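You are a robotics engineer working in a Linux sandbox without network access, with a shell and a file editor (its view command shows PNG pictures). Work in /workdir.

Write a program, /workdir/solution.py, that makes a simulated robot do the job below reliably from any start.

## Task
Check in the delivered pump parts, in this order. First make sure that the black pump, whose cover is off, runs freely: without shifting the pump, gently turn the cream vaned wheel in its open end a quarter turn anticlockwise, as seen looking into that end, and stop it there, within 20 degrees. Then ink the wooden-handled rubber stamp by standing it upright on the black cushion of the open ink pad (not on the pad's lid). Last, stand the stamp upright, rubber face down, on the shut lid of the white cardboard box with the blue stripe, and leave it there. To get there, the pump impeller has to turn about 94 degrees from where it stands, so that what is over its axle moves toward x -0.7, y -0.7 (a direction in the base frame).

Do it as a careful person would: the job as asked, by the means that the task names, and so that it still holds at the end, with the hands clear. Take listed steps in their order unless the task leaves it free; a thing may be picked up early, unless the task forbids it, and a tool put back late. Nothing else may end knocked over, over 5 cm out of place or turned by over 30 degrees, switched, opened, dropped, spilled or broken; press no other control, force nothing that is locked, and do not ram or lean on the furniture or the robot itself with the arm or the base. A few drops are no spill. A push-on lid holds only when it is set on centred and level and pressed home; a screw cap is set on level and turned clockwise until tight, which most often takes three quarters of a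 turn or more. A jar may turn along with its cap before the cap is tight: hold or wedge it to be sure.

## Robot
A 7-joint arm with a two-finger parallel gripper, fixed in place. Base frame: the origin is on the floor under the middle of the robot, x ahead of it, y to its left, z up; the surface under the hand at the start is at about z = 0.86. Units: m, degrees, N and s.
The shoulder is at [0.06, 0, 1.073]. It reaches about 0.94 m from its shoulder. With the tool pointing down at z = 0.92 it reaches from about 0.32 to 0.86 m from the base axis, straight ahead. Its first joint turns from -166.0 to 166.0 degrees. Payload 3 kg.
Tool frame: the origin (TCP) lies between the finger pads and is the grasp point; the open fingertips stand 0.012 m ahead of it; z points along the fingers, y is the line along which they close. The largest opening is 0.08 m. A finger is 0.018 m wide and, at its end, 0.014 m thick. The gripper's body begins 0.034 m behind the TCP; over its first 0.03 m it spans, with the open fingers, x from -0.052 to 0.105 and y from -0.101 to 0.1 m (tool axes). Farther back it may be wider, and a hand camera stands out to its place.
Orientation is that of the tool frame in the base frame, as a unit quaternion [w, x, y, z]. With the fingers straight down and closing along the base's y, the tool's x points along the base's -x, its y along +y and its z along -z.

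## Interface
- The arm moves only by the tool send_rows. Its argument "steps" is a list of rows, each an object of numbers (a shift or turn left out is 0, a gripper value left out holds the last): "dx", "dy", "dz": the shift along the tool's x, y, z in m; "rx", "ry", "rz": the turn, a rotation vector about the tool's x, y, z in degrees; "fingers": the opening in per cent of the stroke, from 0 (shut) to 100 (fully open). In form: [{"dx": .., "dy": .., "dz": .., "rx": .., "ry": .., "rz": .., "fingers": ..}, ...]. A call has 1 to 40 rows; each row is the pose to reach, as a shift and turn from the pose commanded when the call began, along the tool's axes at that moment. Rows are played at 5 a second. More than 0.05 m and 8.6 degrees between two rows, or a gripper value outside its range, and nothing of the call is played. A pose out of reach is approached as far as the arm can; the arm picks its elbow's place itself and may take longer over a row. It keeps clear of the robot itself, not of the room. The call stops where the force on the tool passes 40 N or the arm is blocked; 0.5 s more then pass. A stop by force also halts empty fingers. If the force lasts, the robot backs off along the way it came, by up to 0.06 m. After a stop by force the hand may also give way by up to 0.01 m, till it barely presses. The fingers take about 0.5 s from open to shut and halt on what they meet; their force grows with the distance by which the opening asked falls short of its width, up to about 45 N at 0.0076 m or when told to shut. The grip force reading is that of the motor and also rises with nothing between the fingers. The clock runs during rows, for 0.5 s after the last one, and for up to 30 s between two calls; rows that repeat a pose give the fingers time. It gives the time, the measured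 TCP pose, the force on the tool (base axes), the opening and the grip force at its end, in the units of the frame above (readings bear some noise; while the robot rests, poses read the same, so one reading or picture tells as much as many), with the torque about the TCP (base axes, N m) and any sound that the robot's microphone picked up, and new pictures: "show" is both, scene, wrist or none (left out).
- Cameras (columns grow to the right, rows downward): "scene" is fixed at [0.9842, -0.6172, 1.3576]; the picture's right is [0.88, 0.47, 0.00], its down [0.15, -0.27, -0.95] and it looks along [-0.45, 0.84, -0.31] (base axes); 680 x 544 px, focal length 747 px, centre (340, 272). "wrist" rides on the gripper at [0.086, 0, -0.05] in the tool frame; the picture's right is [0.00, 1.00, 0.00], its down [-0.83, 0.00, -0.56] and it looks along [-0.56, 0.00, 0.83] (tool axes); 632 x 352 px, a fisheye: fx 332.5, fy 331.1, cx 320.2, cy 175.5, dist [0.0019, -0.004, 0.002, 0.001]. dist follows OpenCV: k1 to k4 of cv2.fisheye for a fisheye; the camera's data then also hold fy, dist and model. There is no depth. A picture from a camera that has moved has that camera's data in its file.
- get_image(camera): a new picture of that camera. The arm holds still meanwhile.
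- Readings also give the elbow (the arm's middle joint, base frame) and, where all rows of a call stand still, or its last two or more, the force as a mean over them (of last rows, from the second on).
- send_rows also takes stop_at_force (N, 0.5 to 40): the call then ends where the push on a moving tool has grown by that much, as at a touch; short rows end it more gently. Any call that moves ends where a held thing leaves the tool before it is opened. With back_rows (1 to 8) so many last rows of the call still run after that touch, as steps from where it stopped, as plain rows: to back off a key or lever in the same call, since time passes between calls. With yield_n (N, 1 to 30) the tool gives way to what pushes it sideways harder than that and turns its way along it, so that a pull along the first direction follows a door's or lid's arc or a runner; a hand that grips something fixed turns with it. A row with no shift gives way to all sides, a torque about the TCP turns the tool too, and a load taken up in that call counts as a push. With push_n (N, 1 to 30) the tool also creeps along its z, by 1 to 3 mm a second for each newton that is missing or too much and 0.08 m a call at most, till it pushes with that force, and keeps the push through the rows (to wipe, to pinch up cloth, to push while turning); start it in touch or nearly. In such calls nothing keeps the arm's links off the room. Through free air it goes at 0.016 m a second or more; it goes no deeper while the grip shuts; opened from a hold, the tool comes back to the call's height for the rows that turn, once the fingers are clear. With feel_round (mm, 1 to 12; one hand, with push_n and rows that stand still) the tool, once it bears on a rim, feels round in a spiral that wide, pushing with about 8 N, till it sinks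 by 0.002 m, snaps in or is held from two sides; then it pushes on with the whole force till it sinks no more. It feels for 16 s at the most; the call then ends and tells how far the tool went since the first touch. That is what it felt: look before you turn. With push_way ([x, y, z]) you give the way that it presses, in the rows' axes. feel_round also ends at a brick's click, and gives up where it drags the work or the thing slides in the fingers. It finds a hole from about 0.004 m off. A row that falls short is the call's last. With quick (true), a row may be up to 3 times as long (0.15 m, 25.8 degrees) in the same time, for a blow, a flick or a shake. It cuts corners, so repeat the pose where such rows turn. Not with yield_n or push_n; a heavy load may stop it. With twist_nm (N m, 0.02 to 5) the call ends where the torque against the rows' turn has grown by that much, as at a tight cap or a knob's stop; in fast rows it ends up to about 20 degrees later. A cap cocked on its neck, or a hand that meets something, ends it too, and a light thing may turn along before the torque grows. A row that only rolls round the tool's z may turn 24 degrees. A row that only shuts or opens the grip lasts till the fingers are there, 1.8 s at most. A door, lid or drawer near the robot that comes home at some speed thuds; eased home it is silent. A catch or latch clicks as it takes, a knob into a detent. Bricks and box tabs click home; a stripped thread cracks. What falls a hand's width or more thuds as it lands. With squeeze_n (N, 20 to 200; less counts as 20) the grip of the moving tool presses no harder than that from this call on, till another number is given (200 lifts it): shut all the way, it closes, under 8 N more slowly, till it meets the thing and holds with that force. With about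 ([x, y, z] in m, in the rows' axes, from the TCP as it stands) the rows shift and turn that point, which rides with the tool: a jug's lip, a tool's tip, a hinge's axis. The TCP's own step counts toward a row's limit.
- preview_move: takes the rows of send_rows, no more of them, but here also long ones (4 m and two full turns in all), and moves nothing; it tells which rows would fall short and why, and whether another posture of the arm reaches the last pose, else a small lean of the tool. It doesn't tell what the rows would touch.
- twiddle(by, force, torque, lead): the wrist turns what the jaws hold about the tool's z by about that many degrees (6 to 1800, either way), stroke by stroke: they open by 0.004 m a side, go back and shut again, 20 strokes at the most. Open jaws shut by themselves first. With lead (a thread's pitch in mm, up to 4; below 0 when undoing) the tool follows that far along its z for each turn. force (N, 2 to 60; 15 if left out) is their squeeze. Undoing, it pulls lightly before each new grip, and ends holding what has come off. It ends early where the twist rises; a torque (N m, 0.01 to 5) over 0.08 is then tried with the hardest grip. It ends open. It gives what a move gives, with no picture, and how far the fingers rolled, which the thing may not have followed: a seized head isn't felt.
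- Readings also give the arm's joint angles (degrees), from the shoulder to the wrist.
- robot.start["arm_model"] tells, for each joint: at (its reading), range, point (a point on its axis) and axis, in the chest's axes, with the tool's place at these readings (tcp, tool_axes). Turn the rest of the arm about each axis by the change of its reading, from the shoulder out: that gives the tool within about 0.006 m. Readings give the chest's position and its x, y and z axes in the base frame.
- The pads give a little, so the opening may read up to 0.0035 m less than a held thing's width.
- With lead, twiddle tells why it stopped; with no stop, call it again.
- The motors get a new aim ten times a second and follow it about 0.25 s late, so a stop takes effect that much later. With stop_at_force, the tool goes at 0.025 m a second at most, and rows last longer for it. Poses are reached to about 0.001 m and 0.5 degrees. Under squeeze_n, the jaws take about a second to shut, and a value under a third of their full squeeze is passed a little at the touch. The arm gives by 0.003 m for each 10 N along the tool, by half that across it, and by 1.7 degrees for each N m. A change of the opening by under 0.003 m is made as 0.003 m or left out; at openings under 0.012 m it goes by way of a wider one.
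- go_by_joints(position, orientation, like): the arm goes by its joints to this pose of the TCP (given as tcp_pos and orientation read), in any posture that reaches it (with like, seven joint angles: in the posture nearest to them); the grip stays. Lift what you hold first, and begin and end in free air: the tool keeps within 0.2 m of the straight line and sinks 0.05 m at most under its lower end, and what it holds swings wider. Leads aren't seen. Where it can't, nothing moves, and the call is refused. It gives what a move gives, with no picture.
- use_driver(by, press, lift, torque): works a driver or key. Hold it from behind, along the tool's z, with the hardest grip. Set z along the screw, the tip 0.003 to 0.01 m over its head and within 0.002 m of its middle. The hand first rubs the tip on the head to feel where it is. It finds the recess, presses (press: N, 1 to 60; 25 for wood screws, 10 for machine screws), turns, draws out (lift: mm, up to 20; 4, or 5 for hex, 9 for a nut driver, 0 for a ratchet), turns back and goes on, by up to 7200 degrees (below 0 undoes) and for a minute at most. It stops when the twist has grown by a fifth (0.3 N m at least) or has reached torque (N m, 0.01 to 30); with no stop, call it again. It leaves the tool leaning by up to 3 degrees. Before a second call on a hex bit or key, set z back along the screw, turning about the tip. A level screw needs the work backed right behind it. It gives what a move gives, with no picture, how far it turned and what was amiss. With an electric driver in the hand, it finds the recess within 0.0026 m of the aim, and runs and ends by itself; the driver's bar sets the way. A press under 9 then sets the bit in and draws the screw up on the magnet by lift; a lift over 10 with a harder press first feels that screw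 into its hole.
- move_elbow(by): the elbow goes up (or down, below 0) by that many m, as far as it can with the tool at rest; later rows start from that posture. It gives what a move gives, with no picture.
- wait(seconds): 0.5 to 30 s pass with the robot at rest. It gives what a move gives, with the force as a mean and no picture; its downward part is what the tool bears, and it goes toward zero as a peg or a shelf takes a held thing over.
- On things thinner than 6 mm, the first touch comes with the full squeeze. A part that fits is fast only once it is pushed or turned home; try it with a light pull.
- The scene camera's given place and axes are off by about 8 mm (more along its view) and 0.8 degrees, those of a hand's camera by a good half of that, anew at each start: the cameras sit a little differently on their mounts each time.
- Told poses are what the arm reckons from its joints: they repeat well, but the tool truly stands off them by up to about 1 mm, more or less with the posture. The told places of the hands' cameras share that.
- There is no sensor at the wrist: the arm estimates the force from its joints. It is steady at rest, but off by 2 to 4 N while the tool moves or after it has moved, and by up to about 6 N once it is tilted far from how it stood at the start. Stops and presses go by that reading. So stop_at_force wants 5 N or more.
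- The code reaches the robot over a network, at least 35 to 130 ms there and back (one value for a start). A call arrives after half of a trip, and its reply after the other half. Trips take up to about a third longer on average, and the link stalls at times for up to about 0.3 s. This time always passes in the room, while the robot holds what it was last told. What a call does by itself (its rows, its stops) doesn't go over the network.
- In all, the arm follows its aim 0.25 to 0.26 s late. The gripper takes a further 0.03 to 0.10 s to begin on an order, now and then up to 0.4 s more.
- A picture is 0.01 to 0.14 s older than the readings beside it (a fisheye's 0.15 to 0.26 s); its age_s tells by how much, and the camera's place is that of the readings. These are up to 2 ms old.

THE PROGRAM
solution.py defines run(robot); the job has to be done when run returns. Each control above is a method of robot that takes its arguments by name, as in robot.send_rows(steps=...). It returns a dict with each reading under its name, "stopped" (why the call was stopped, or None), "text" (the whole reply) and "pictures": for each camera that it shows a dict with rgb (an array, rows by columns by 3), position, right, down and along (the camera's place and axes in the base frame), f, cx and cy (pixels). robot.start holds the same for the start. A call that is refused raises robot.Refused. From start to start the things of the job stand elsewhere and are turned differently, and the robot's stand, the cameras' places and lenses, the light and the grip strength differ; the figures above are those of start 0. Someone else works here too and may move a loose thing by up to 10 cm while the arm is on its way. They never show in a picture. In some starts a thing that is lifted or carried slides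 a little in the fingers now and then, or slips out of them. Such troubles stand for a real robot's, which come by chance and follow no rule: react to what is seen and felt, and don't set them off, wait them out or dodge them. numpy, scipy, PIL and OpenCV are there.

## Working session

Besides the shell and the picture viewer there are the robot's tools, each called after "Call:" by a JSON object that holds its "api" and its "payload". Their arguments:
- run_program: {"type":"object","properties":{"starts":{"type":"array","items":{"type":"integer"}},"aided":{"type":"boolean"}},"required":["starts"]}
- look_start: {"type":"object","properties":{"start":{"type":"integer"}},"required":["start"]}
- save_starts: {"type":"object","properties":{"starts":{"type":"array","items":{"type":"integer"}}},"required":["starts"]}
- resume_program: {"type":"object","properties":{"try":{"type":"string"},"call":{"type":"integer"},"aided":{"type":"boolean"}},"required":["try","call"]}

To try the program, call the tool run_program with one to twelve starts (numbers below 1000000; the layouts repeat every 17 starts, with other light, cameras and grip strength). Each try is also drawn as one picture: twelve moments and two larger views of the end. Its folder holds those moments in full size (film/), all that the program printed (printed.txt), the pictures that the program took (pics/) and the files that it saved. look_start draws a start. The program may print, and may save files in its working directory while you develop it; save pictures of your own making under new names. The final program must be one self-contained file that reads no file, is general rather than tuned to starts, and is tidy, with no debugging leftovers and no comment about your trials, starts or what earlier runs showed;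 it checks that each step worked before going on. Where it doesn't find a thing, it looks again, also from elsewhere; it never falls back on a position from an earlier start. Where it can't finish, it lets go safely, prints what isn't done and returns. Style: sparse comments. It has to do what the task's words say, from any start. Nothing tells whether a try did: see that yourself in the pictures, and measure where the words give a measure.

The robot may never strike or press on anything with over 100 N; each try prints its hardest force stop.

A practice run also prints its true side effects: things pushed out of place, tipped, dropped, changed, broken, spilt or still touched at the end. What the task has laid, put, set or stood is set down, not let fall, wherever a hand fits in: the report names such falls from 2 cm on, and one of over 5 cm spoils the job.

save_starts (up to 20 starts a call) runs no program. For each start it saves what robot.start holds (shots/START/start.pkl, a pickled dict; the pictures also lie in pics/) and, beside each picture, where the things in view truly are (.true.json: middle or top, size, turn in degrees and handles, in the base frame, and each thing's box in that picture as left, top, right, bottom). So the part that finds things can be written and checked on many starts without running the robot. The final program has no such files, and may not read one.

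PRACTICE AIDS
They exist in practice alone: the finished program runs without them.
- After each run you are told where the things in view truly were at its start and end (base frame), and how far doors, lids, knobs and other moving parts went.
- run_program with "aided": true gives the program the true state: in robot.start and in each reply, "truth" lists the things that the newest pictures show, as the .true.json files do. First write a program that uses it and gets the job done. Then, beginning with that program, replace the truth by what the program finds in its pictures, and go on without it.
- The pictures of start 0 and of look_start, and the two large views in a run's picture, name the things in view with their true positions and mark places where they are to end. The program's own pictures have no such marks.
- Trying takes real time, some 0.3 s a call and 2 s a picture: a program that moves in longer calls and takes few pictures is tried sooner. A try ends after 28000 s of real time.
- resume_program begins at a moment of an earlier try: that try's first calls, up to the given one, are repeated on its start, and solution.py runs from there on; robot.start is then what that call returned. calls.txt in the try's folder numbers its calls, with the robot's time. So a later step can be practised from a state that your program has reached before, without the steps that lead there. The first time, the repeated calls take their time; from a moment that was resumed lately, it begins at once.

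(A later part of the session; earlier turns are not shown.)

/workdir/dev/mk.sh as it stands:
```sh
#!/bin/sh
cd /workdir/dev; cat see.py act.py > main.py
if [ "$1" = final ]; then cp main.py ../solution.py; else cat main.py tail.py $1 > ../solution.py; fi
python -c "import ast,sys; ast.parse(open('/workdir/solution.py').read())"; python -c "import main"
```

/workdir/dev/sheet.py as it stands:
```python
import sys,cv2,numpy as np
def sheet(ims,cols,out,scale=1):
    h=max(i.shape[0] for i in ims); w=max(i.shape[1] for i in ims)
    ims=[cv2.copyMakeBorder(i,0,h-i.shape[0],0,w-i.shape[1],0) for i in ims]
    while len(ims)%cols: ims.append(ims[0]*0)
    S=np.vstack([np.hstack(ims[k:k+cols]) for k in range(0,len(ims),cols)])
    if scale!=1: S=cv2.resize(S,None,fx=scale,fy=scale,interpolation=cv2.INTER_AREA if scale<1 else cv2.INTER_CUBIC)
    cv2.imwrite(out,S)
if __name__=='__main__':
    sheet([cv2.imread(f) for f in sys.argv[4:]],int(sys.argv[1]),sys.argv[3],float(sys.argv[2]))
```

View /workdir/runs/021_start43/film.png

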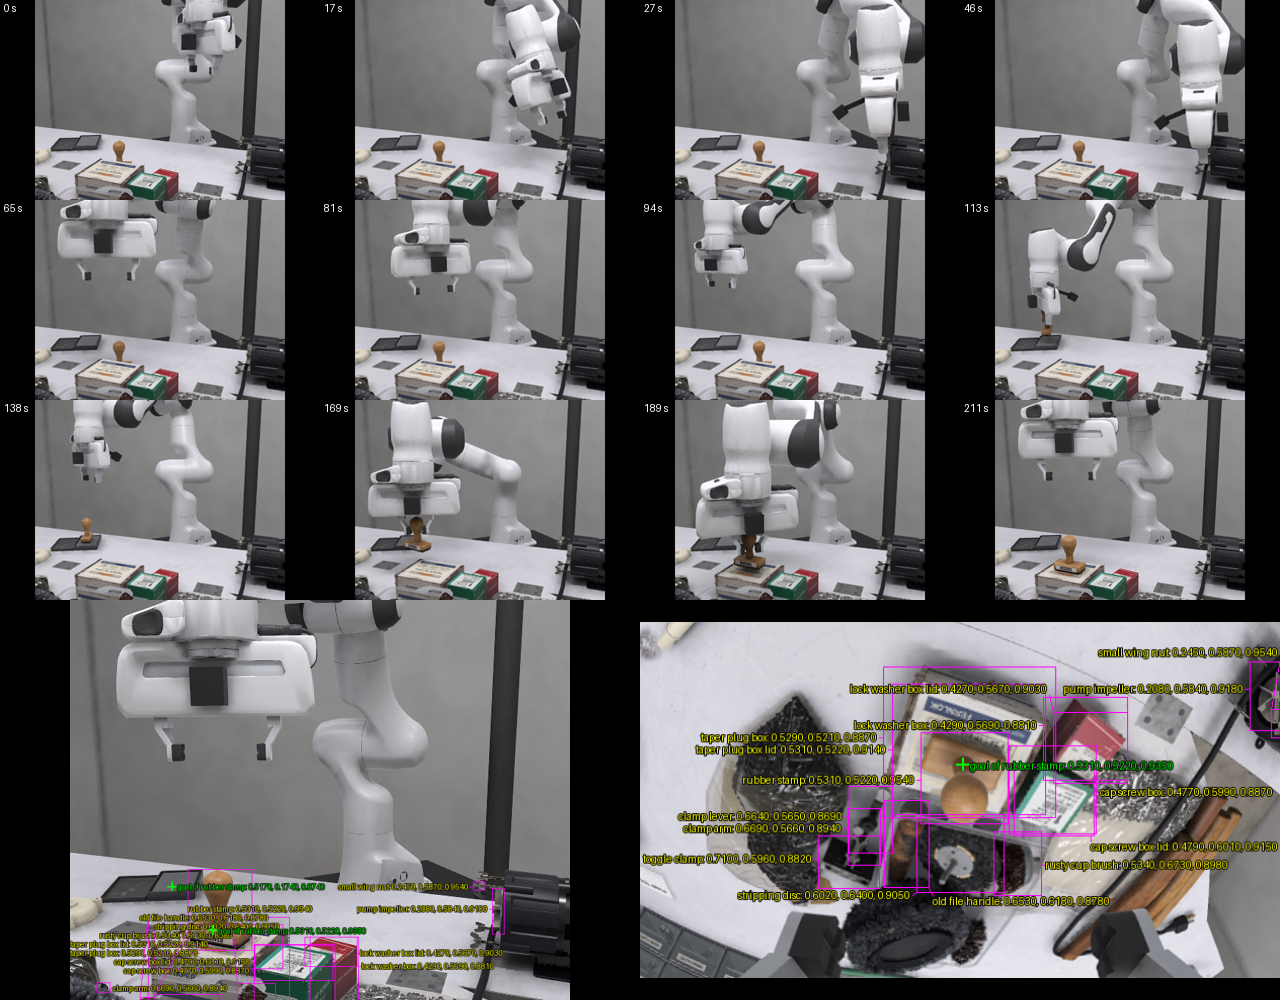

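Call:
{"api": "run_program", "payload": {"starts": [46,47,48,49,50,51]}}

```text
start 46: the program ran to its end; ended at 191 s after 120 calls; force stops 0; side effects: none; picture: runs/022_start46/film.png
truly, at the start (base frame, m): pump impeller middle [0.208, 0.584, 0.918], turned to -3.9 degrees (shut 0.0, open 360.0); rubber stamp middle [0.619, 0.338, 0.899], turned 35.0 degrees; ink pad top [0.562, 0.18, 0.874], turned 43.0 degrees; taper plug box lid middle [0.531, 0.523, 0.914], turned to -0.0 degrees (shut 0.0, open 150.0); ink pad middle [0.537, 0.207, 0.868], turned 43.0 degrees; small wing nut middle [0.199, 0.541, 0.945], turned 45.0 degrees; small wing nut middle [0.245, 0.587, 0.954], turned 45.0 degrees; lock washer box lid middle [0.427, 0.567, 0.903], turned to -0.0 degrees (shut 0.0, open 150.0); small wing nut middle [0.206, 0.548, 0.881], turned 45.0 degrees; taper plug box middle [0.529, 0.521, 0.887], turned -46.0 degrees; lock washer box middle [0.429, 0.569, 0.881], turned -55.0 degrees
truly, at the end (base frame, m): pump impeller middle [0.208, 0.584, 0.918], turned to 91.8 degrees (shut 0.0, open 360.0); rubber stamp middle [0.532, 0.523, 0.954], turned 134.0 degrees; ink pad top [0.562, 0.18, 0.874], turned 43.0 degrees; taper plug box lid middle [0.531, 0.523, 0.914], turned to -0.0 degrees (shut 0.0, open 150.0); cap screw box lid middle [0.479, 0.601, 0.915], turned to -0.0 degrees (shut 0.0, open 150.0); taper plug box middle [0.529, 0.521, 0.887], turned -46.0 degrees; lock washer box lid middle [0.427, 0.567, 0.903], turned to -0.0 degrees (shut 0.0, open 150.0); cap screw box middle [0.477, 0.6, 0.887], turned -48.0 degrees; lock washer box middle [0.429, 0.569, 0.881], turned -55.0 degrees; clamp arm middle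 [0.669, 0.567, 0.894], turned to -0.0 degrees (shut 0.0, open 90.0); rusty cup brush middle [0.534, 0.674, 0.898], turned -155.0 degrees; stripping disc middle [0.601, 0.641, 0.905], turned -46.0 degrees; clamp lever middle [0.664, 0.565, 0.869], turned to -0.0 degrees (shut 0.0, open 40.0); old file handle middle [0.653, 0.618, 0.878], turned -44.0 degrees; toggle clamp middle [0.71, 0.596, 0.882], turned -55.0 degrees; small wing nut middle [0.245, 0.587, 0.954], turned 45.0 degrees
truly, parts that move: pump impeller turns from 0 (shut) to 360 (open) degrees: -3.9 at the start, -3.9 to 91.8 on the way, 91.8 at the end; taper plug box lid turns from 0 (shut) to 150 (open) degrees: -0 at the start, -0 to -0 on the way, -0 at the end; lock washer box lid turns from 0 (shut) to 150 (open) degrees: -0 at the start, -0 to -0 on the way, -0 at the end; cap screw box lid turns from 0 (shut) to 150 (open) degrees: -0 at the start, -0 to -0 on the way, -0 at the end; clamp arm turns from 0 (shut) to 90 (open) degrees: -0 at the start, -0 to -0 on the way, -0 at the end; clamp lever turns from 0 (shut) to 40 (open) degrees: -0 at the start, -0 to -0 on the way, -0 at the end; button slides from 0 (shut) to 2 (open) mm: -0 at the start, -0 to -0 on the way, -0 at the end
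The wheel runs freely and has turned by 94 degrees.
The stamp stands on the ink pad.
The stamp stands on the box.

start 47: the program ran to its end; ended at 188 s after 120 calls; force stops 0; side effects: none; picture: runs/022_start47/film.png
truly, at the start (base frame, m): pump impeller middle [0.208, 0.584, 0.918], turned to -3.9 degrees (shut 0.0, open 360.0); rubber stamp middle [0.565, 0.35, 0.899], turned -139.0 degrees; ink pad top [0.582, 0.15, 0.874], turned 49.0 degrees; taper plug box lid middle [0.531, 0.523, 0.914], turned to -0.0 degrees (shut 0.0, open 150.0); ink pad middle [0.555, 0.173, 0.868], turned 49.0 degrees; small wing nut middle [0.199, 0.541, 0.945], turned 45.0 degrees; pump head middle [0.699, 0.247, 0.886], turned -45.0 degrees; small wing nut middle [0.245, 0.587, 0.954], turned 45.0 degrees; lock washer box lid middle [0.427, 0.567, 0.903], turned to -0.0 degrees (shut 0.0, open 150.0); taper plug box middle [0.529, 0.521, 0.887], turned -46.0 degrees; small wing nut middle [0.206, 0.548, 0.881], turned 45.0 degrees
truly, at the end (base frame, m): pump impeller middle [0.208, 0.584, 0.918], turned to 89.8 degrees (shut 0.0, open 360.0); rubber stamp middle [0.528, 0.521, 0.954], turned -46.0 degrees; ink pad top [0.582, 0.149, 0.874], turned 49.0 degrees; taper plug box lid middle [0.531, 0.523, 0.914], turned to -0.0 degrees (shut 0.0, open 150.0); cap screw box lid middle [0.479, 0.601, 0.915], turned to -0.0 degrees (shut 0.0, open 150.0); taper plug box middle [0.529, 0.521, 0.887], turned -46.0 degrees; lock washer box lid middle [0.427, 0.567, 0.903], turned to -0.0 degrees (shut 0.0, open 150.0); cap screw box middle [0.477, 0.6, 0.887], turned -48.0 degrees; lock washer box middle [0.429, 0.569, 0.881], turned -55.0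 degrees; clamp arm middle [0.669, 0.567, 0.894], turned to -0.0 degrees (shut 0.0, open 90.0); rusty cup brush middle [0.534, 0.674, 0.898], turned -155.0 degrees; stripping disc middle [0.601, 0.641, 0.905], turned -46.0 degrees; clamp lever middle [0.664, 0.565, 0.869], turned to -0.0 degrees (shut 0.0, open 40.0); old file handle middle [0.653, 0.618, 0.878], turned -44.0 degrees; small wing nut middle [0.245, 0.587, 0.954], turned 45.0 degrees; toggle clamp middle [0.71, 0.596, 0.882], turned -55.0 degrees
truly, parts that move: pump impeller turns from 0 (shut) to 360 (open) degrees: -3.9 at the start, -3.9 to 90 on the way, 89.8 at the end; taper plug box lid turns from 0 (shut) to 150 (open) degrees: -0 at the start, -0 to -0 on the way, -0 at the end; lock washer box lid turns from 0 (shut) to 150 (open) degrees: -0 at the start, -0 to -0 on the way, -0 at the end; cap screw box lid turns from 0 (shut) to 150 (open) degrees: -0 at the start, -0 to -0 on the way, -0 at the end; clamp arm turns from 0 (shut) to 90 (open) degrees: -0 at the start, -0 to -0 on the way, -0 at the end; clamp lever turns from 0 (shut) to 40 (open) degrees: -0 at the start, -0 to -0 on the way, -0 at the end; button slides from 0 (shut) to 2 (open) mm: -0 at the start, -0 to -0 on the way, -0 at the end
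The wheel runs freely and has turned by 92 degrees.
The stamp stands on the ink pad.
The stamp stands on the box.

start 48: the program ran to its end; ended at 208 s after 135 calls; force stops 0; side effects: none; picture: runs/022_start48/film.png
truly, at the start (base frame, m): pump impeller middle [0.208, 0.584, 0.918], turned to -3.9 degrees (shut 0.0, open 360.0); rubber stamp middle [0.487, 0.415, 0.899], turned 67.0 degrees; ink pad top [0.518, 0.239, 0.874], turned 162.0 degrees; taper plug box lid middle [0.531, 0.523, 0.914], turned to -0.0 degrees (shut 0.0, open 150.0); small wing nut middle [0.199, 0.541, 0.945], turned 45.0 degrees; small wing nut middle [0.245, 0.587, 0.954], turned 45.0 degrees; small wing nut middle [0.206, 0.548, 0.881], turned 45.0 degrees; small wing nut middle [0.251, 0.593, 0.89], turned 45.0 degrees; lock washer box lid middle [0.427, 0.567, 0.903], turned to -0.0 degrees (shut 0.0, open 150.0); lock washer box middle [0.429, 0.569, 0.881], turned -55.0 degrees; cap screw box lid middle [0.479, 0.601, 0.915], turned to -0.0 degrees (shut 0.0, open 150.0); water pump middle [0.151, 0.641, 0.912], turned 45.0 degrees; taper plug box middle [0.529, 0.521, 0.887], turned -46.0 degrees; cap screw box middle [0.477, 0.6, 0.887], turned -48.0 degrees; ink pad middle [0.507, 0.205, 0.868], turned 162.0 degrees
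truly, at the end (base frame, m): pump impeller middle [0.208, 0.584, 0.918], turned to 89.7 degrees (shut 0.0, open 360.0); rubber stamp middle [0.532, 0.522, 0.954], turned -49.0 degrees; ink pad top [0.518, 0.239, 0.874], turned 162.0 degrees; taper plug box lid middle [0.531, 0.523, 0.914], turned to -0.0 degrees (shut 0.0, open 150.0); cap screw box lid middle [0.479, 0.601, 0.915], turned to -0.0 degrees (shut 0.0, open 150.0); taper plug box middle [0.529, 0.521, 0.887], turned -46.0 degrees; lock washer box lid middle [0.427, 0.567, 0.903], turned to -0.0 degrees (shut 0.0, open 150.0); cap screw box middle [0.477, 0.6, 0.887], turned -48.0 degrees; lock washer box middle [0.429, 0.569, 0.881], turned -55.0 degrees; clamp arm middle [0.669, 0.567, 0.894], turned to -0.0 degrees (shut 0.0, open 90.0); rusty cup brush middle [0.534, 0.674, 0.898], turned -155.0 degrees; stripping disc middle [0.601, 0.641, 0.905], turned -46.0 degrees; clamp lever middle [0.664, 0.565, 0.869], turned to -0.0 degrees (shut 0.0, open 40.0); old file handle middle [0.653, 0.618, 0.878], turned -44.0 degrees; small wing nut middle [0.245, 0.587, 0.954], turned 45.0 degrees; toggle clamp middle [0.71, 0.596, 0.882], turned -55.0 degrees
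truly, parts that move: pump impeller turns from 0 (shut) to 360 (open) degrees: -3.9 at the start, -3.9 to 90 on the way, 89.7 at the end; taper plug box lid turns from 0 (shut) to 150 (open) degrees: -0 at the start, -0 to -0 on the way, -0 at the end; lock washer box lid turns from 0 (shut) to 150 (open) degrees: -0 at the start, -0 to -0 on the way, -0 at the end; cap screw box lid turns from 0 (shut) to 150 (open) degrees: -0 at the start, -0 to -0 on the way, -0 at the end; clamp arm turns from 0 (shut) to 90 (open) degrees: -0 at the start, -0 to -0 on the way, -0 at the end; clamp lever turns from 0 (shut) to 40 (open) degrees: -0 at the start, -0 to -0 on the way, -0 at the end; button slides from 0 (shut) to 2 (open) mm: -0 at the start, -0 to -0 on the way, -0 at the end
The wheel runs freely and has turned by 93 degrees.
The stamp stands on the ink pad.
The stamp stands on the box.

start 49: the program ran to its end; ended at 193 s after 120 calls; force stops 0; side effects: none; picture: runs/022_start49/film.png
truly, at the start (base frame, m): pump impeller middle [0.173, 0.62, 0.918], turned to -3.9 degrees (shut 0.0, open 360.0); rubber stamp middle [0.419, 0.399, 0.899], turned 105.0 degrees; ink pad top [0.358, 0.242, 0.874], turned -126.0 degrees; taper plug box lid middle [0.496, 0.558, 0.914], turned to -0.0 degrees (shut 0.0, open 150.0); small wing nut middle [0.209, 0.622, 0.954], turned 45.0 degrees; small wing nut middle [0.164, 0.577, 0.945], turned 45.0 degrees; lock washer box lid middle [0.392, 0.603, 0.903], turned to -0.0 degrees (shut 0.0, open 150.0); small wing nut middle [0.216, 0.628, 0.89], turned 45.0 degrees; small wing nut middle [0.171, 0.583, 0.881], turned 45.0 degrees; lock washer box middle [0.394, 0.604, 0.881], turned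 -55.0 degrees; cap screw box lid middle [0.444, 0.636, 0.915], turned to -0.0 degrees (shut 0.0, open 150.0); taper plug box middle [0.494, 0.556, 0.887], turned -46.0 degrees; cap screw box middle [0.442, 0.635, 0.887], turned -48.0 degrees; water pump middle [0.116, 0.676, 0.912], turned 45.0 degrees; ink pad middle [0.387, 0.221, 0.868], turned -126.0 degrees; rusty cup brush middle [0.499, 0.709, 0.898], turned -155.0 degrees
truly, at the end (base frame, m): pump impeller middle [0.173, 0.62, 0.918], turned to 93.2 degrees (shut 0.0, open 360.0); rubber stamp middle [0.494, 0.557, 0.954], turned 134.0 degrees; ink pad top [0.358, 0.242, 0.874], turned -127.0 degrees; taper plug box lid middle [0.496, 0.558, 0.914], turned to -0.0 degrees (shut 0.0, open 150.0); cap screw box lid middle [0.444, 0.636, 0.915], turned to -0.0 degrees (shut 0.0, open 150.0); taper plug box middle [0.494, 0.556, 0.887], turned -46.0 degrees; lock washer box lid middle [0.392, 0.603, 0.903], turned to -0.0 degrees (shut 0.0, open 150.0); cap screw box middle [0.442, 0.635, 0.887], turned -48.0 degrees; lock washer box middle [0.394, 0.604, 0.881], turned -55.0 degrees; clamp arm middle [0.634, 0.602, 0.894], turned to -0.0 degrees (shut 0.0, open 90.0); rusty cup brush middle [0.499, 0.709, 0.898], turned -155.0 degrees; stripping disc middle [0.566, 0.676, 0.905], turned -46.0 degrees; clamp lever middle [0.629, 0.6, 0.869], turned to -0.0 degrees (shut 0.0, open 40.0); old file handle middle [0.618, 0.653, 0.878], turned -44.0 degrees; small wing nut middle [0.209, 0.622, 0.954], turned 45.0 degrees; toggle clamp middle [0.675, 0.631, 0.882], turned -56.0 degrees
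truly, parts that move: pump impeller turns from 0 (shut) to 360 (open) degrees: -3.9 at the start, -3.9 to 93.2 on the way, 93.2 at the end; taper plug box lid turns from 0 (shut) to 150 (open) degrees: -0 at the start, -0 to -0 on the way, -0 at the end; lock washer box lid turns from 0 (shut) to 150 (open) degrees: -0 at the start, -0 to -0 on the way, -0 at the end; cap screw box lid turns from 0 (shut) to 150 (open) degrees: -0 at the start, -0 to -0 on the way, -0 at the end; clamp arm turns from 0 (shut) to 90 (open) degrees: -0 at the start, -0 to -0 on the way, -0 at the end; clamp lever turns from 0 (shut) to 40 (open) degrees: -0 at the start, -0 to -0 on the way, -0 at the end
The wheel runs freely and has turned by 97 degrees.
The stamp stands on the ink pad.
The stamp stands on the box.

start 50: the program ran to its end; ended at 190 s after 120 calls; force stops 0; side effects: none; picture: runs/022_start50/film.png
truly, at the start (base frame, m): pump impeller middle [0.173, 0.62, 0.918], turned to -3.9 degrees (shut 0.0, open 360.0); rubber stamp middle [0.459, 0.392, 0.899], turned 90.0 degrees; ink pad top [0.453, 0.206, 0.874], turned 60.0 degrees; taper plug box lid middle [0.496, 0.558, 0.914], turned to -0.0 degrees (shut 0.0, open 150.0); ink pad middle [0.422, 0.224, 0.868], turned 60.0 degrees; pump head middle [0.664, 0.282, 0.886], turned -45.0 degrees; taper plug box middle [0.494, 0.556, 0.887], turned -46.0 degrees; lock washer box lid middle [0.392, 0.603, 0.903], turned to -0.0 degrees (shut 0.0, open 150.0); lock washer box middle [0.394, 0.604, 0.881], turned -55.0 degrees; cap screw box lid middle [0.444, 0.636, 0.915], turned to -0.0 degrees (shut 0.0, open 150.0); cap screw box middle [0.442, 0.635, 0.887], turned -48.0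 degrees; small wing nut middle [0.164, 0.577, 0.945], turned 45.0 degrees; small wing nut middle [0.209, 0.622, 0.954], turned 45.0 degrees; clamp arm middle [0.634, 0.602, 0.894], turned to -0.0 degrees (shut 0.0, open 90.0); clamp lever middle [0.629, 0.6, 0.869], turned to -0.0 degrees (shut 0.0, open 40.0); small wing nut middle [0.171, 0.583, 0.881], turned 45.0 degrees
truly, at the end (base frame, m): pump impeller middle [0.173, 0.62, 0.918], turned to 90.1 degrees (shut 0.0, open 360.0); rubber stamp middle [0.495, 0.557, 0.954], turned 133.0 degrees; ink pad top [0.453, 0.206, 0.874], turned 60.0 degrees; taper plug box lid middle [0.496, 0.558, 0.914], turned to -0.0 degrees (shut 0.0, open 150.0); cap screw box lid middle [0.444, 0.636, 0.915], turned to -0.0 degrees (shut 0.0, open 150.0); taper plug box middle [0.494, 0.556, 0.887], turned -46.0 degrees; lock washer box lid middle [0.392, 0.603, 0.903], turned to -0.0 degrees (shut 0.0, open 150.0); cap screw box middle [0.442, 0.635, 0.887], turned -48.0 degrees; lock washer box middle [0.394, 0.604, 0.881], turned -55.0 degrees; clamp arm middle [0.634, 0.602, 0.894], turned to -0.0 degrees (shut 0.0, open 90.0); rusty cup brush middle [0.499, 0.709, 0.898], turned -155.0 degrees; stripping disc middle [0.566, 0.676, 0.905], turned -46.0 degrees; clamp lever middle [0.629, 0.6, 0.869], turned to -0.0 degrees (shut 0.0, open 40.0); old file handle middle [0.618, 0.653, 0.878], turned -44.0 degrees; toggle clamp middle [0.675, 0.631, 0.882], turned -56.0 degrees; small wing nut middle [0.209, 0.622, 0.954], turned 45.0 degrees
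truly, parts that move: pump impeller turns from 0 (shut) to 360 (open) degrees: -3.9 at the start, -3.9 to 90.1 on the way, 90.1 at the end; taper plug box lid turns from 0 (shut) to 150 (open) degrees: -0 at the start, -0 to -0 on the way, -0 at the end; lock washer box lid turns from 0 (shut) to 150 (open) degrees: -0 at the start, -0 to -0 on the way, -0 at the end; cap screw box lid turns from 0 (shut) to 150 (open) degrees: -0 at the start, -0 to -0 on the way, -0 at the end; clamp arm turns from 0 (shut) to 90 (open) degrees: -0 at the start, -0 to -0 on the way, -0 at the end; clamp lever turns from 0 (shut) to 40 (open) degrees: -0 at the start, -0 to -0 on the way, -0 at the end; button slides from 0 (shut) to 2 (open) mm: -0 at the start, -0 to -0 on the way, -0 at the end
The wheel runs freely and has turned by 94 degrees.
The stamp stands on the ink pad.
The stamp stands on the box.

start 51: the program ran to its end; ended at 193 s after 120 calls; force stops 0; side effects: none; picture: runs/022_start51/film.png
truly, at the start (base frame, m): pump impeller middle [0.244, 0.62, 0.918], turned to -3.9 degrees (shut 0.0, open 360.0); rubber stamp middle [0.687, 0.357, 0.899], turned -144.0 degrees; ink pad top [0.623, 0.185, 0.874], turned -176.0 degrees; taper plug box lid middle [0.566, 0.558, 0.914], turned to -0.0 degrees (shut 0.0, open 150.0); small wing nut middle [0.235, 0.577, 0.945], turned 45.0 degrees; small wing nut middle [0.28, 0.622, 0.954], turned 45.0 degrees; small wing nut middle [0.241, 0.583, 0.881], turned 45.0 degrees; small wing nut middle [0.287, 0.628, 0.89], turned 45.0 degrees; lock washer box lid middle [0.463, 0.603, 0.903], turned to -0.0 degrees (shut 0.0, open 150.0); water pump middle [0.187, 0.676, 0.912], turned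 45.0 degrees; lock washer box middle [0.464, 0.604, 0.881], turned -55.0 degrees; cap screw box lid middle [0.514, 0.636, 0.915], turned to -0.0 degrees (shut 0.0, open 150.0)
truly, at the end (base frame, m): pump impeller middle [0.244, 0.62, 0.918], turned to 89.9 degrees (shut 0.0, open 360.0); rubber stamp middle [0.567, 0.555, 0.954], turned 135.0 degrees; ink pad top [0.623, 0.185, 0.874], turned -176.0 degrees; taper plug box lid middle [0.566, 0.558, 0.914], turned to -0.0 degrees (shut 0.0, open 150.0); cap screw box lid middle [0.514, 0.636, 0.915], turned to -0.0 degrees (shut 0.0, open 150.0); taper plug box middle [0.565, 0.556, 0.887], turned -46.0 degrees; lock washer box lid middle [0.463, 0.603, 0.903], turned to -0.0 degrees (shut 0.0, open 150.0); cap screw box middle [0.513, 0.635, 0.887], turned -48.0 degrees; lock washer box middle [0.464, 0.604, 0.881], turned -55.0 degrees; clamp arm middle [0.704, 0.602, 0.894], turned to -0.0 degrees (shut 0.0, open 90.0); rusty cup brush middle [0.569, 0.709, 0.898], turned -155.0 degrees; stripping disc middle [0.637, 0.676, 0.905], turned -46.0 degrees; clamp lever middle [0.699, 0.6, 0.869], turned to -0.0 degrees (shut 0.0, open 40.0); old file handle middle [0.689, 0.653, 0.878], turned -44.0 degrees; toggle clamp middle [0.746, 0.631, 0.882], turned -56.0 degrees; small wing nut middle [0.28, 0.622, 0.954], turned 45.0 degrees
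truly, parts that move: pump impeller turns from 0 (shut) to 360 (open) degrees: -3.9 at the start, -3.9 to 90.2 on the way, 89.9 at the end; taper plug box lid turns from 0 (shut) to 150 (open) degrees: -0 at the start, -0 to -0 on the way, -0 at the end; lock washer box lid turns from 0 (shut) to 150 (open) degrees: -0 at the start, -0 to -0 on the way, -0 at the end; cap screw box lid turns from 0 (shut) to 150 (open) degrees: -0 at the start, -0 to -0 on the way, -0 at the end; clamp arm turns from 0 (shut) to 90 (open) degrees: -0 at the start, -0 to -0 on the way, -0 at the end; clamp lever turns from 0 (shut) to 40 (open) degrees: -0 at the start, -0 to -0 on the way, -0 at the end; button slides from 0 (shut) to 2 (open) mm: -0 at the start, -0 to -0 on the way, -0 at the end; parts scale tare button slides from 0 (shut) to 2 (open) mm: -0 at the start, -0 to -0 on the way, -0 at the end
The wheel runs freely and has turned by 93 degrees.
The stamp stands on the ink pad.
The stamp stands on the box.
```

```bash
cd /workdir/runs; ls 021_start40/pics | tr '\n' ' ' | cut -c1-900; echo; for d in 021_start4[0-5] 022_start*; do echo -n "$d $(ls $d/pics/*wrist.png | wc -l); "; done; echo; for d in 021_start40 021_start43 022_start48; do echo $d; awk '{printf "%s ", ($4=="get_image"?"IMG@"$2:($4=="wait"?"":"."))}' $d/calls.txt; echo; done
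```

```text
000_scene.json 000_scene.png 000_wrist.json 000_wrist.png 003_wrist.json 003_wrist.png 007_wrist.json 007_wrist.png 011_wrist.json 011_wrist.png 015_wrist.json 015_wrist.png 018_wrist.json 018_wrist.png 022_wrist.json 022_wrist.png 025_wrist.json 025_wrist.png 030_wrist.json 030_wrist.png 034_wrist.json 034_wrist.png 039_wrist.json 039_wrist.png 042_wrist.json 042_wrist.png 046_wrist.json 046_wrist.png 052_wrist.json 052_wrist.png 056_wrist.json 056_wrist.png 060_wrist.json 060_wrist.png 064_wrist.json 064_wrist.png 068_wrist.json 068_wrist.png 072_wrist.json 072_wrist.png 076_wrist.json 076_wrist.png 081_wrist.json 081_wrist.png 085_wrist.json 085_wrist.png 090_wrist.json 090_wrist.png 099_wrist.json 099_wrist.png 103_wrist.json 103_wrist.png 106_wrist.json 106_wrist.png 110_wrist.json 110_wrist.png 113_wrist.json 113_wrist.png 117_wrist.json 117_wrist.png 121_wrist.json 121_wrist.png 1

021_start40 35; 021_start41 35; 021_start42 35; 021_start43 37; 021_start44 35; 021_start45 35; 022_start46 35; 022_start47 35; 022_start48 37; 022_start49 35; 022_start50 35; 022_start51 35; 
021_start40
.  IMG@5.1 .  IMG@9.3 .  IMG@12.7 .  IMG@16.6 .  IMG@19.7 .  IMG@22.9 .  IMG@26.6 . .  IMG@32.3 .  IMG@35.6 . .  IMG@42.2 .  IMG@45.9 .  IMG@49.0 . . .  IMG@57.5 .  IMG@63.8 .  IMG@68.7 .  IMG@75.0 .  IMG@80.1 .  IMG@85.4 .  IMG@91.5 . .  IMG@97.0 .  IMG@101.7 . .  IMG@108.2 . . . . . .  IMG@119.6 .  IMG@124.2 .  IMG@129.2 .  IMG@132.9 .  IMG@137.8 .  IMG@143.4 . .  IMG@149.4 .  IMG@154.2 . .  IMG@161.2 . . . . . .  IMG@173.0 .  IMG@178.8 .  IMG@184.7 
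021_start43
.  IMG@5.2 .  IMG@9.3 .  IMG@13.4 .  IMG@17.2 .  IMG@20.4 .  IMG@23.7 .  IMG@27.5 . .  IMG@33.4 .  IMG@36.8 . .  IMG@43.7 .  IMG@47.5 .  IMG@50.7 . . .  IMG@59.4 .  IMG@65.9 .  IMG@70.8 .  IMG@77.1 .  IMG@82.4 .  IMG@88.6 .  IMG@95.3 . .  IMG@101.8 .  IMG@106.8 . .  IMG@114.1 . . . . . .  IMG@125.9 .  IMG@131.0 .  IMG@136.0 .  IMG@139.8 .  IMG@144.9 .  IMG@151.1 . .  IMG@157.8 .  IMG@162.5 . .  IMG@170.0 . . . . . .  IMG@181.8 .  IMG@186.4 . . . . . .  IMG@199.7 .  IMG@205.2 .  IMG@210.9 
022_start48
.  IMG@5.1 .  IMG@9.3 .  IMG@13.0 .  IMG@16.7 .  IMG@19.8 .  IMG@22.7 .  IMG@26.4 . .  IMG@32.1 .  IMG@35.5 . .  IMG@42.2 .  IMG@45.9 .  IMG@49.0 . . .  IMG@57.5 .  IMG@63.9 .  IMG@68.7 .  IMG@74.7 .  IMG@79.7 .  IMG@85.5 .  IMG@92.5 . .  IMG@98.7 .  IMG@103.3 . .  IMG@110.4 . . . . . .  IMG@122.2 .  IMG@127.4 .  IMG@132.7 .  IMG@136.4 .  IMG@141.3 .  IMG@146.9 . .  IMG@153.4 .  IMG@158.0 . .  IMG@164.4 . . . . . . . . . .  IMG@180.1 .  IMG@184.7 . . . . . .  IMG@196.5 .  IMG@202.4 .  IMG@208.3 
```

```bash
cd /workdir/dev; cat > u3.py <<'E'
import glob,cv2,sys,numpy as np
from sheet import sheet
ims=[]
def lab(f,t):
    im=cv2.resize(cv2.imread(f),(420,234),interpolation=cv2.INTER_AREA); cv2.putText(im,t,(5,18),0,0.6,(0,0,255),2); return im
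for d in sorted(glob.glob('/workdir/runs/02[12]_*')):
    f=sorted(glob.glob(d+'/pics/*wrist.png')); ims.append(lab(f[25],d[-7:]+' on pad'))
for d in ('021_start43','022_start48'):
    f=sorted(glob.glob('/workdir/runs/'+d+'/pics/*wrist.png'))
    for k in (31,32,33): ims.append(lab(f[k],d[-7:]+' %d'%k))
sheet(ims,3,'/workdir/v/a.png')
E
python u3.py
```

```text
(no output)
```

View /workdir/v/a.png

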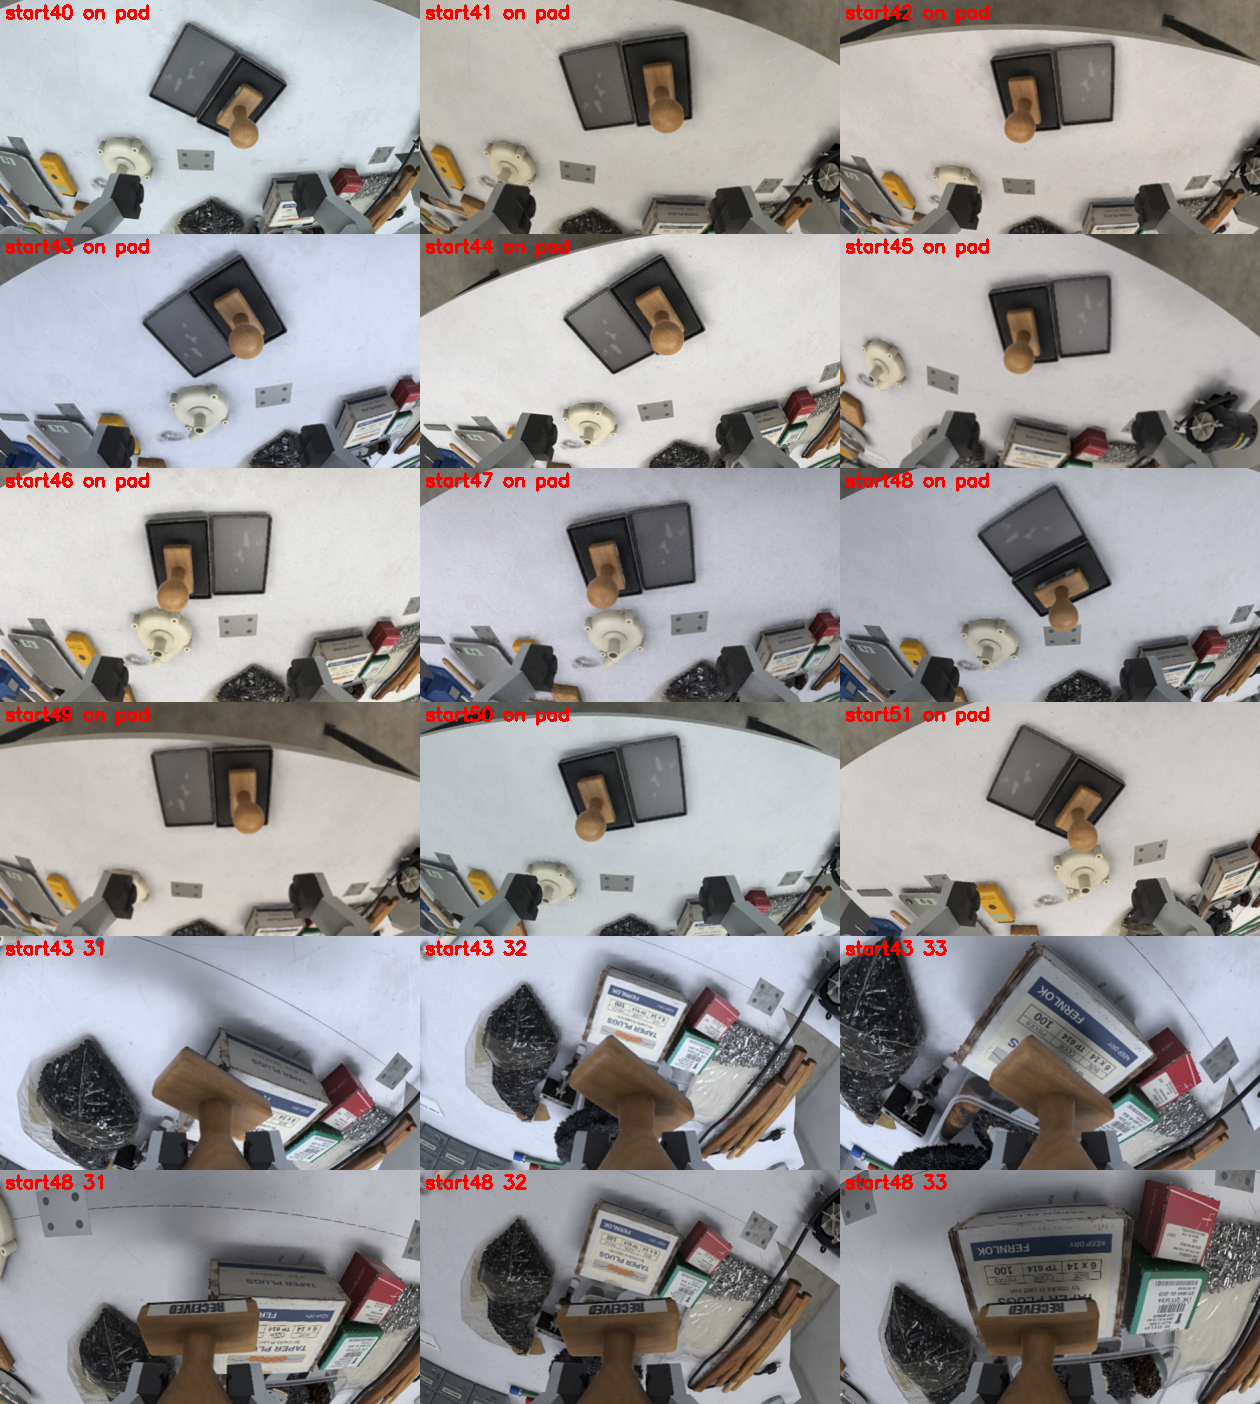

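```bash
cd /workdir/dev; cp ../solution.py final_v2.py; ./mk.sh
```

```text
(no output)
```

Call:
{"api": "run_program", "payload": {"starts": [43,48], "aided": true}}

```text
start 43: the program ran to its end; ended at 198 s after 120 calls; force stops 0; side effects: none; picture: runs/023_start43/film.png
truly, at the start (base frame, m): pump impeller middle [0.208, 0.584, 0.918], turned to -3.9 degrees (shut 0.0, open 360.0); rubber stamp middle [0.478, 0.406, 0.899], turned 157.0 degrees; ink pad top [0.517, 0.174, 0.874], turned -109.0 degrees; taper plug box lid middle [0.531, 0.522, 0.914], turned to -0.0 degrees (shut 0.0, open 150.0); small wing nut middle [0.245, 0.587, 0.954], turned 45.0 degrees; small wing nut middle [0.2, 0.541, 0.945], turned 45.0 degrees; small wing nut middle [0.251, 0.593, 0.89], turned 45.0 degrees; small wing nut middle [0.206, 0.548, 0.881], turned 45.0 degrees; lock washer box lid middle [0.427, 0.567, 0.903], turned to -0.0 degrees (shut 0.0, open 150.0); water pump middle [0.151, 0.641, 0.912], turned 45.0 degrees; lock washer box middle [0.429, 0.569, 0.881], turned -55.0 degrees; cap screw box lid middle [0.479, 0.601, 0.915], turned to -0.0 degrees (shut 0.0, open 150.0); cap screw box middle [0.477, 0.599, 0.887], turned -48.0 degrees; taper plug box middle [0.529, 0.521, 0.887], turned -46.0 degrees; screw bag middle [0.448, 0.755, 0.871], turned -45.0 degrees; rusty cup brush middle [0.534, 0.673, 0.898], turned -155.0 degrees
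truly, at the end (base frame, m): pump impeller middle [0.208, 0.584, 0.918], turned to 91.4 degrees (shut 0.0, open 360.0); rubber stamp middle [0.532, 0.523, 0.954], turned 132.0 degrees; ink pad top [0.517, 0.174, 0.874], turned -109.0 degrees; taper plug box lid middle [0.531, 0.522, 0.914], turned to -0.0 degrees (shut 0.0, open 150.0); cap screw box lid middle [0.479, 0.601, 0.915], turned to -0.0 degrees (shut 0.0, open 150.0); taper plug box middle [0.529, 0.521, 0.887], turned -46.0 degrees; lock washer box lid middle [0.427, 0.567, 0.903], turned to -0.0 degrees (shut 0.0, open 150.0); cap screw box middle [0.477, 0.599, 0.887], turned -48.0 degrees; lock washer box middle [0.429, 0.569, 0.881], turned -55.0 degrees; clamp arm middle [0.669, 0.566, 0.894], turned to -0.0 degrees (shut 0.0, open 90.0); rusty cup brush middle [0.534, 0.673, 0.898], turned -155.0 degrees; stripping disc middle [0.602, 0.64, 0.905], turned -46.0 degrees; clamp lever middle [0.664, 0.565, 0.869], turned to -0.0 degrees (shut 0.0, open 40.0); old file handle middle [0.653, 0.618, 0.878], turned -44.0 degrees; small wing nut middle [0.245, 0.587, 0.954], turned 45.0 degrees; toggle clamp middle [0.71, 0.596, 0.882], turned -56.0 degrees
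truly, parts that move: pump impeller turns from 0 (shut) to 360 (open) degrees: -3.9 at the start, -3.9 to 91.5 on the way, 91.4 at the end; taper plug box lid turns from 0 (shut) to 150 (open) degrees: -0 at the start, -0 to -0 on the way, -0 at the end; lock washer box lid turns from 0 (shut) to 150 (open) degrees: -0 at the start, -0 to -0 on the way, -0 at the end; cap screw box lid turns from 0 (shut) to 150 (open) degrees: -0 at the start, -0 to -0 on the way, -0 at the end; clamp arm turns from 0 (shut) to 90 (open) degrees: -0 at the start, -0 to -0 on the way, -0 at the end; clamp lever turns from 0 (shut) to 40 (open) degrees: -0 at the start, -0 to -0 on the way, -0 at the end; button slides from 0 (shut) to 2 (open) mm: -0 at the start, -0 to -0 on the way, -0 at the end
The wheel runs freely and has turned by 95 degrees.
The stamp stands on the ink pad.
The stamp stands on the box.

start 48: the program ran to its end; ended at 190 s after 120 calls; force stops 0; side effects: none; picture: runs/023_start48/film.png
truly, at the start (base frame, m): pump impeller middle [0.208, 0.584, 0.918], turned to -3.9 degrees (shut 0.0, open 360.0); rubber stamp middle [0.487, 0.415, 0.899], turned 67.0 degrees; ink pad top [0.518, 0.239, 0.874], turned 162.0 degrees; taper plug box lid middle [0.531, 0.523, 0.914], turned to -0.0 degrees (shut 0.0, open 150.0); small wing nut middle [0.199, 0.541, 0.945], turned 45.0 degrees; small wing nut middle [0.245, 0.587, 0.954], turned 45.0 degrees; small wing nut middle [0.206, 0.548, 0.881], turned 45.0 degrees; small wing nut middle [0.251, 0.593, 0.89], turned 45.0 degrees; lock washer box lid middle [0.427, 0.567, 0.903], turned to -0.0 degrees (shut 0.0, open 150.0); lock washer box middle [0.429, 0.569, 0.881],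 turned -55.0 degrees; cap screw box lid middle [0.479, 0.601, 0.915], turned to -0.0 degrees (shut 0.0, open 150.0); water pump middle [0.151, 0.641, 0.912], turned 45.0 degrees; taper plug box middle [0.529, 0.521, 0.887], turned -46.0 degrees; cap screw box middle [0.477, 0.6, 0.887], turned -48.0 degrees; ink pad middle [0.507, 0.205, 0.868], turned 162.0 degrees
truly, at the end (base frame, m): pump impeller middle [0.208, 0.584, 0.918], turned to 89.0 degrees (shut 0.0, open 360.0); rubber stamp middle [0.534, 0.522, 0.954], turned -46.0 degrees; ink pad top [0.518, 0.239, 0.874], turned 162.0 degrees; taper plug box lid middle [0.531, 0.523, 0.914], turned to -0.0 degrees (shut 0.0, open 150.0); cap screw box lid middle [0.479, 0.601, 0.915], turned to -0.0 degrees (shut 0.0, open 150.0); taper plug box middle [0.529, 0.521, 0.887], turned -46.0 degrees; lock washer box lid middle [0.427, 0.567, 0.903], turned to -0.0 degrees (shut 0.0, open 150.0); cap screw box middle [0.477, 0.6, 0.887], turned -48.0 degrees; lock washer box middle [0.429, 0.569, 0.881], turned -55.0 degrees; clamp arm middle [0.669, 0.567, 0.894], turned to -0.0 degrees (shut 0.0, open 90.0); rusty cup brush middle [0.534, 0.674, 0.898], turned -155.0 degrees; stripping disc middle [0.601, 0.641, 0.905], turned -46.0 degrees; clamp lever middle [0.664, 0.565, 0.869], turned to -0.0 degrees (shut 0.0, open 40.0); old file handle middle [0.653, 0.618, 0.878], turned -44.0 degrees; toggle clamp middle [0.71, 0.596, 0.882], turned -55.0 degrees; small wing nut middle [0.245, 0.587, 0.954], turned 45.0 degrees
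truly, parts that move: pump impeller turns from 0 (shut) to 360 (open) degrees: -3.9 at the start, -3.9 to 89 on the way, 89 at the end; taper plug box lid turns from 0 (shut) to 150 (open) degrees: -0 at the start, -0 to -0 on the way, -0 at the end; lock washer box lid turns from 0 (shut) to 150 (open) degrees: -0 at the start, -0 to -0 on the way, -0 at the end; cap screw box lid turns from 0 (shut) to 150 (open) degrees: -0 at the start, -0 to -0 on the way, -0 at the end; clamp arm turns from 0 (shut) to 90 (open) degrees: -0 at the start, -0 to -0 on the way, -0 at the end; clamp lever turns from 0 (shut) to 40 (open) degrees: -0 at the start, -0 to -0 on the way, -0 at the end; button slides from 0 (shut) to 2 (open) mm: -0 at the start, -0 to -0 on the way, -0 at the end
The wheel runs freely and has turned by 92 degrees.
The stamp stands on the ink pad.
The stamp stands on the box.
```

```bash
cd /workdir/dev; ./mk.sh final; cd ../runs; for d in 023_start43 023_start48; do echo $d; tail -32 $d/notes.txt | head -24 | cut -c1-170; done
```

```text
023_start43
     true [0.52, 0.173, 0.913] 0 71.0 [0.874, 0.952]
     fit 0.95 [520.1 172.9 915.2] tilt 0.3 yaw -108 foot 876.2
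     fit 0.94 [520.1 172.8 915.4] tilt 0.3 yaw 71 foot 876.4
look 24 <genexpr> t 137.8 [ 521.3  139.8 1059.9] w 0.0799 q [ 75 -19 -55 132 -18  60  -6] miss 0.8
      fit_pad [0.5527, 0.1625, -109.3323] [0.97]
look 25 measure_stamp t 142.0 [ 497.   166.8 1079.8] w 0.0799 q [ 70 -20 -46 132 -16  63  20] miss 0.8
     true [0.52, 0.173, 0.913] 0 71.0 [0.874, 0.952]
look 26 measure_stamp t 147.1 [ 518.7  152.2 1069. ] w 0.0799 q [ 82 -22 -60 130 -21  63 -38] miss 0.4
     true [0.52, 0.173, 0.913] 0 71.0 [0.874, 0.952]
     fit 0.94 [520.2 172.9 915.1] tilt 0.4 yaw 71 foot 876.1
     fit 0.94 [520.2 172.9 915.1] tilt 0.3 yaw -109 foot 876.1
look 27 <genexpr> t 153.5 [ 513.   486.4 1114.9] w 0.0799 q [ 89  29 -54  84  24  79 -31] miss 1.2
      print 0.88 [530.4 523.  915. ] -46
look 28 recheck_stamp t 160.4 [521.3 173.6 981.9] w 0.0559 q [ 98 -10 -76 136 -14  48  10] 
     true [0.52, 0.173, 0.913] 0 71.0 [0.874, 0.952]
     fit 0.98 [520.6 173.6 913. ] tilt 0.0 yaw -108 foot 874.0
look 29 recheck_stamp t 165.2 [521.2 173.8 921.4] w 0.0559 q [ 92  12 -70 138  19  39 -12] 
     true [0.52, 0.173, 0.913] 0 71.0 [0.874, 0.952]
     fit 0.99 [520.5 174.5 913. ] tilt 0.0 yaw -109 foot 874.0
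look 30 see_held t 173.6 [530.3 523.  988.5] w 0.0257 q [ 79  39 -41  85  27  66 -50] 
     true [0.531, 0.522, 0.98] 0 134.0 [0.941, 1.019]
     fit 0.96 [529.2 521.7 980.6] tilt 0.8 yaw -44 foot 941.6
      print 0.65 [530.4 523.  915. ] -46
  t 178.3 STOP stopped in row 8: the force on the tool changed by as much a [532.5 524.2 962.2] [0.5, 0.2, 0.4] 0.0257
023_start48
     true [0.52, 0.238, 0.913] 0 -18.0 [0.874, 0.952]
     fit 0.96 [520.7 237.5 914.5] tilt 0.2 yaw -18 foot 875.5
     fit 0.96 [520.7 237.5 914.2] tilt 0.1 yaw -18 foot 875.2
look 24 <genexpr> t 133.1 [ 480.3  177.4 1059.7] w 0.0797 q [ 82 -27 -55 136 -24  63   0] miss 0.9
      fit_pad [0.5088, 0.2037, 162.2067] [0.94]
look 25 measure_stamp t 136.8 [ 497.6  229.5 1079.9] w 0.0797 q [ 85 -17 -54 128 -15  63  20] miss 0.6
     true [0.52, 0.238, 0.913] 0 -18.0 [0.874, 0.952]
look 26 measure_stamp t 142.0 [ 521.3  215.2 1069.6] w 0.0797 q [ 98 -18 -68 125 -19  63 -40] miss 0.8
     true [0.52, 0.238, 0.913] 0 -18.0 [0.874, 0.952]
     fit 0.96 [520.5 237.7 914.1] tilt 0.3 yaw -18 foot 875.1
     fit 0.96 [520.7 237.6 914. ] tilt 0.5 yaw 162 foot 875.0
look 27 <genexpr> t 147.9 [ 513.6  487.4 1112.8] w 0.0797 q [ 92  32 -59  84  27  79 -33] miss 2.4
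      print 0.88 [531.8 520.7 915. ] -46
look 28 recheck_stamp t 154.3 [520.3 237.  981.6] w 0.0557 q [106   8 -79 131  10  48 -49] 
     true [0.52, 0.238, 0.913] 0 -18.0 [0.874, 0.952]
     fit 0.97 [520.3 238.  913. ] tilt 0.0 yaw 162 foot 874.0
look 29 recheck_stamp t 158.9 [520.5 238.1 922.3] w 0.0557 q [ 91  18 -64 132  24  42 -58] 
     true [0.52, 0.238, 0.913] 0 -18.0 [0.874, 0.952]
     fit 0.97 [520.1 238.6 913. ] tilt 0.0 yaw 162 foot 874.0
look 30 see_held t 166.3 [531.1 519.8 988.7] w 0.0267 q [ 86  44 -53  84  36  70 -11] 
     true [0.531, 0.52, 0.98] 0 -45.0 [0.941, 1.019]
     fit 0.94 [529.1 518.8 980.6] tilt 1.4 yaw 135 foot 941.6
      print 0.70 [531.8 520.7 915. ] -46
  t 170.8 STOP stopped in row 8: the force on the tool changed by as much a [534.4 522.  962.8] [-1.6, -0.2, 1.4] 0.0266
```

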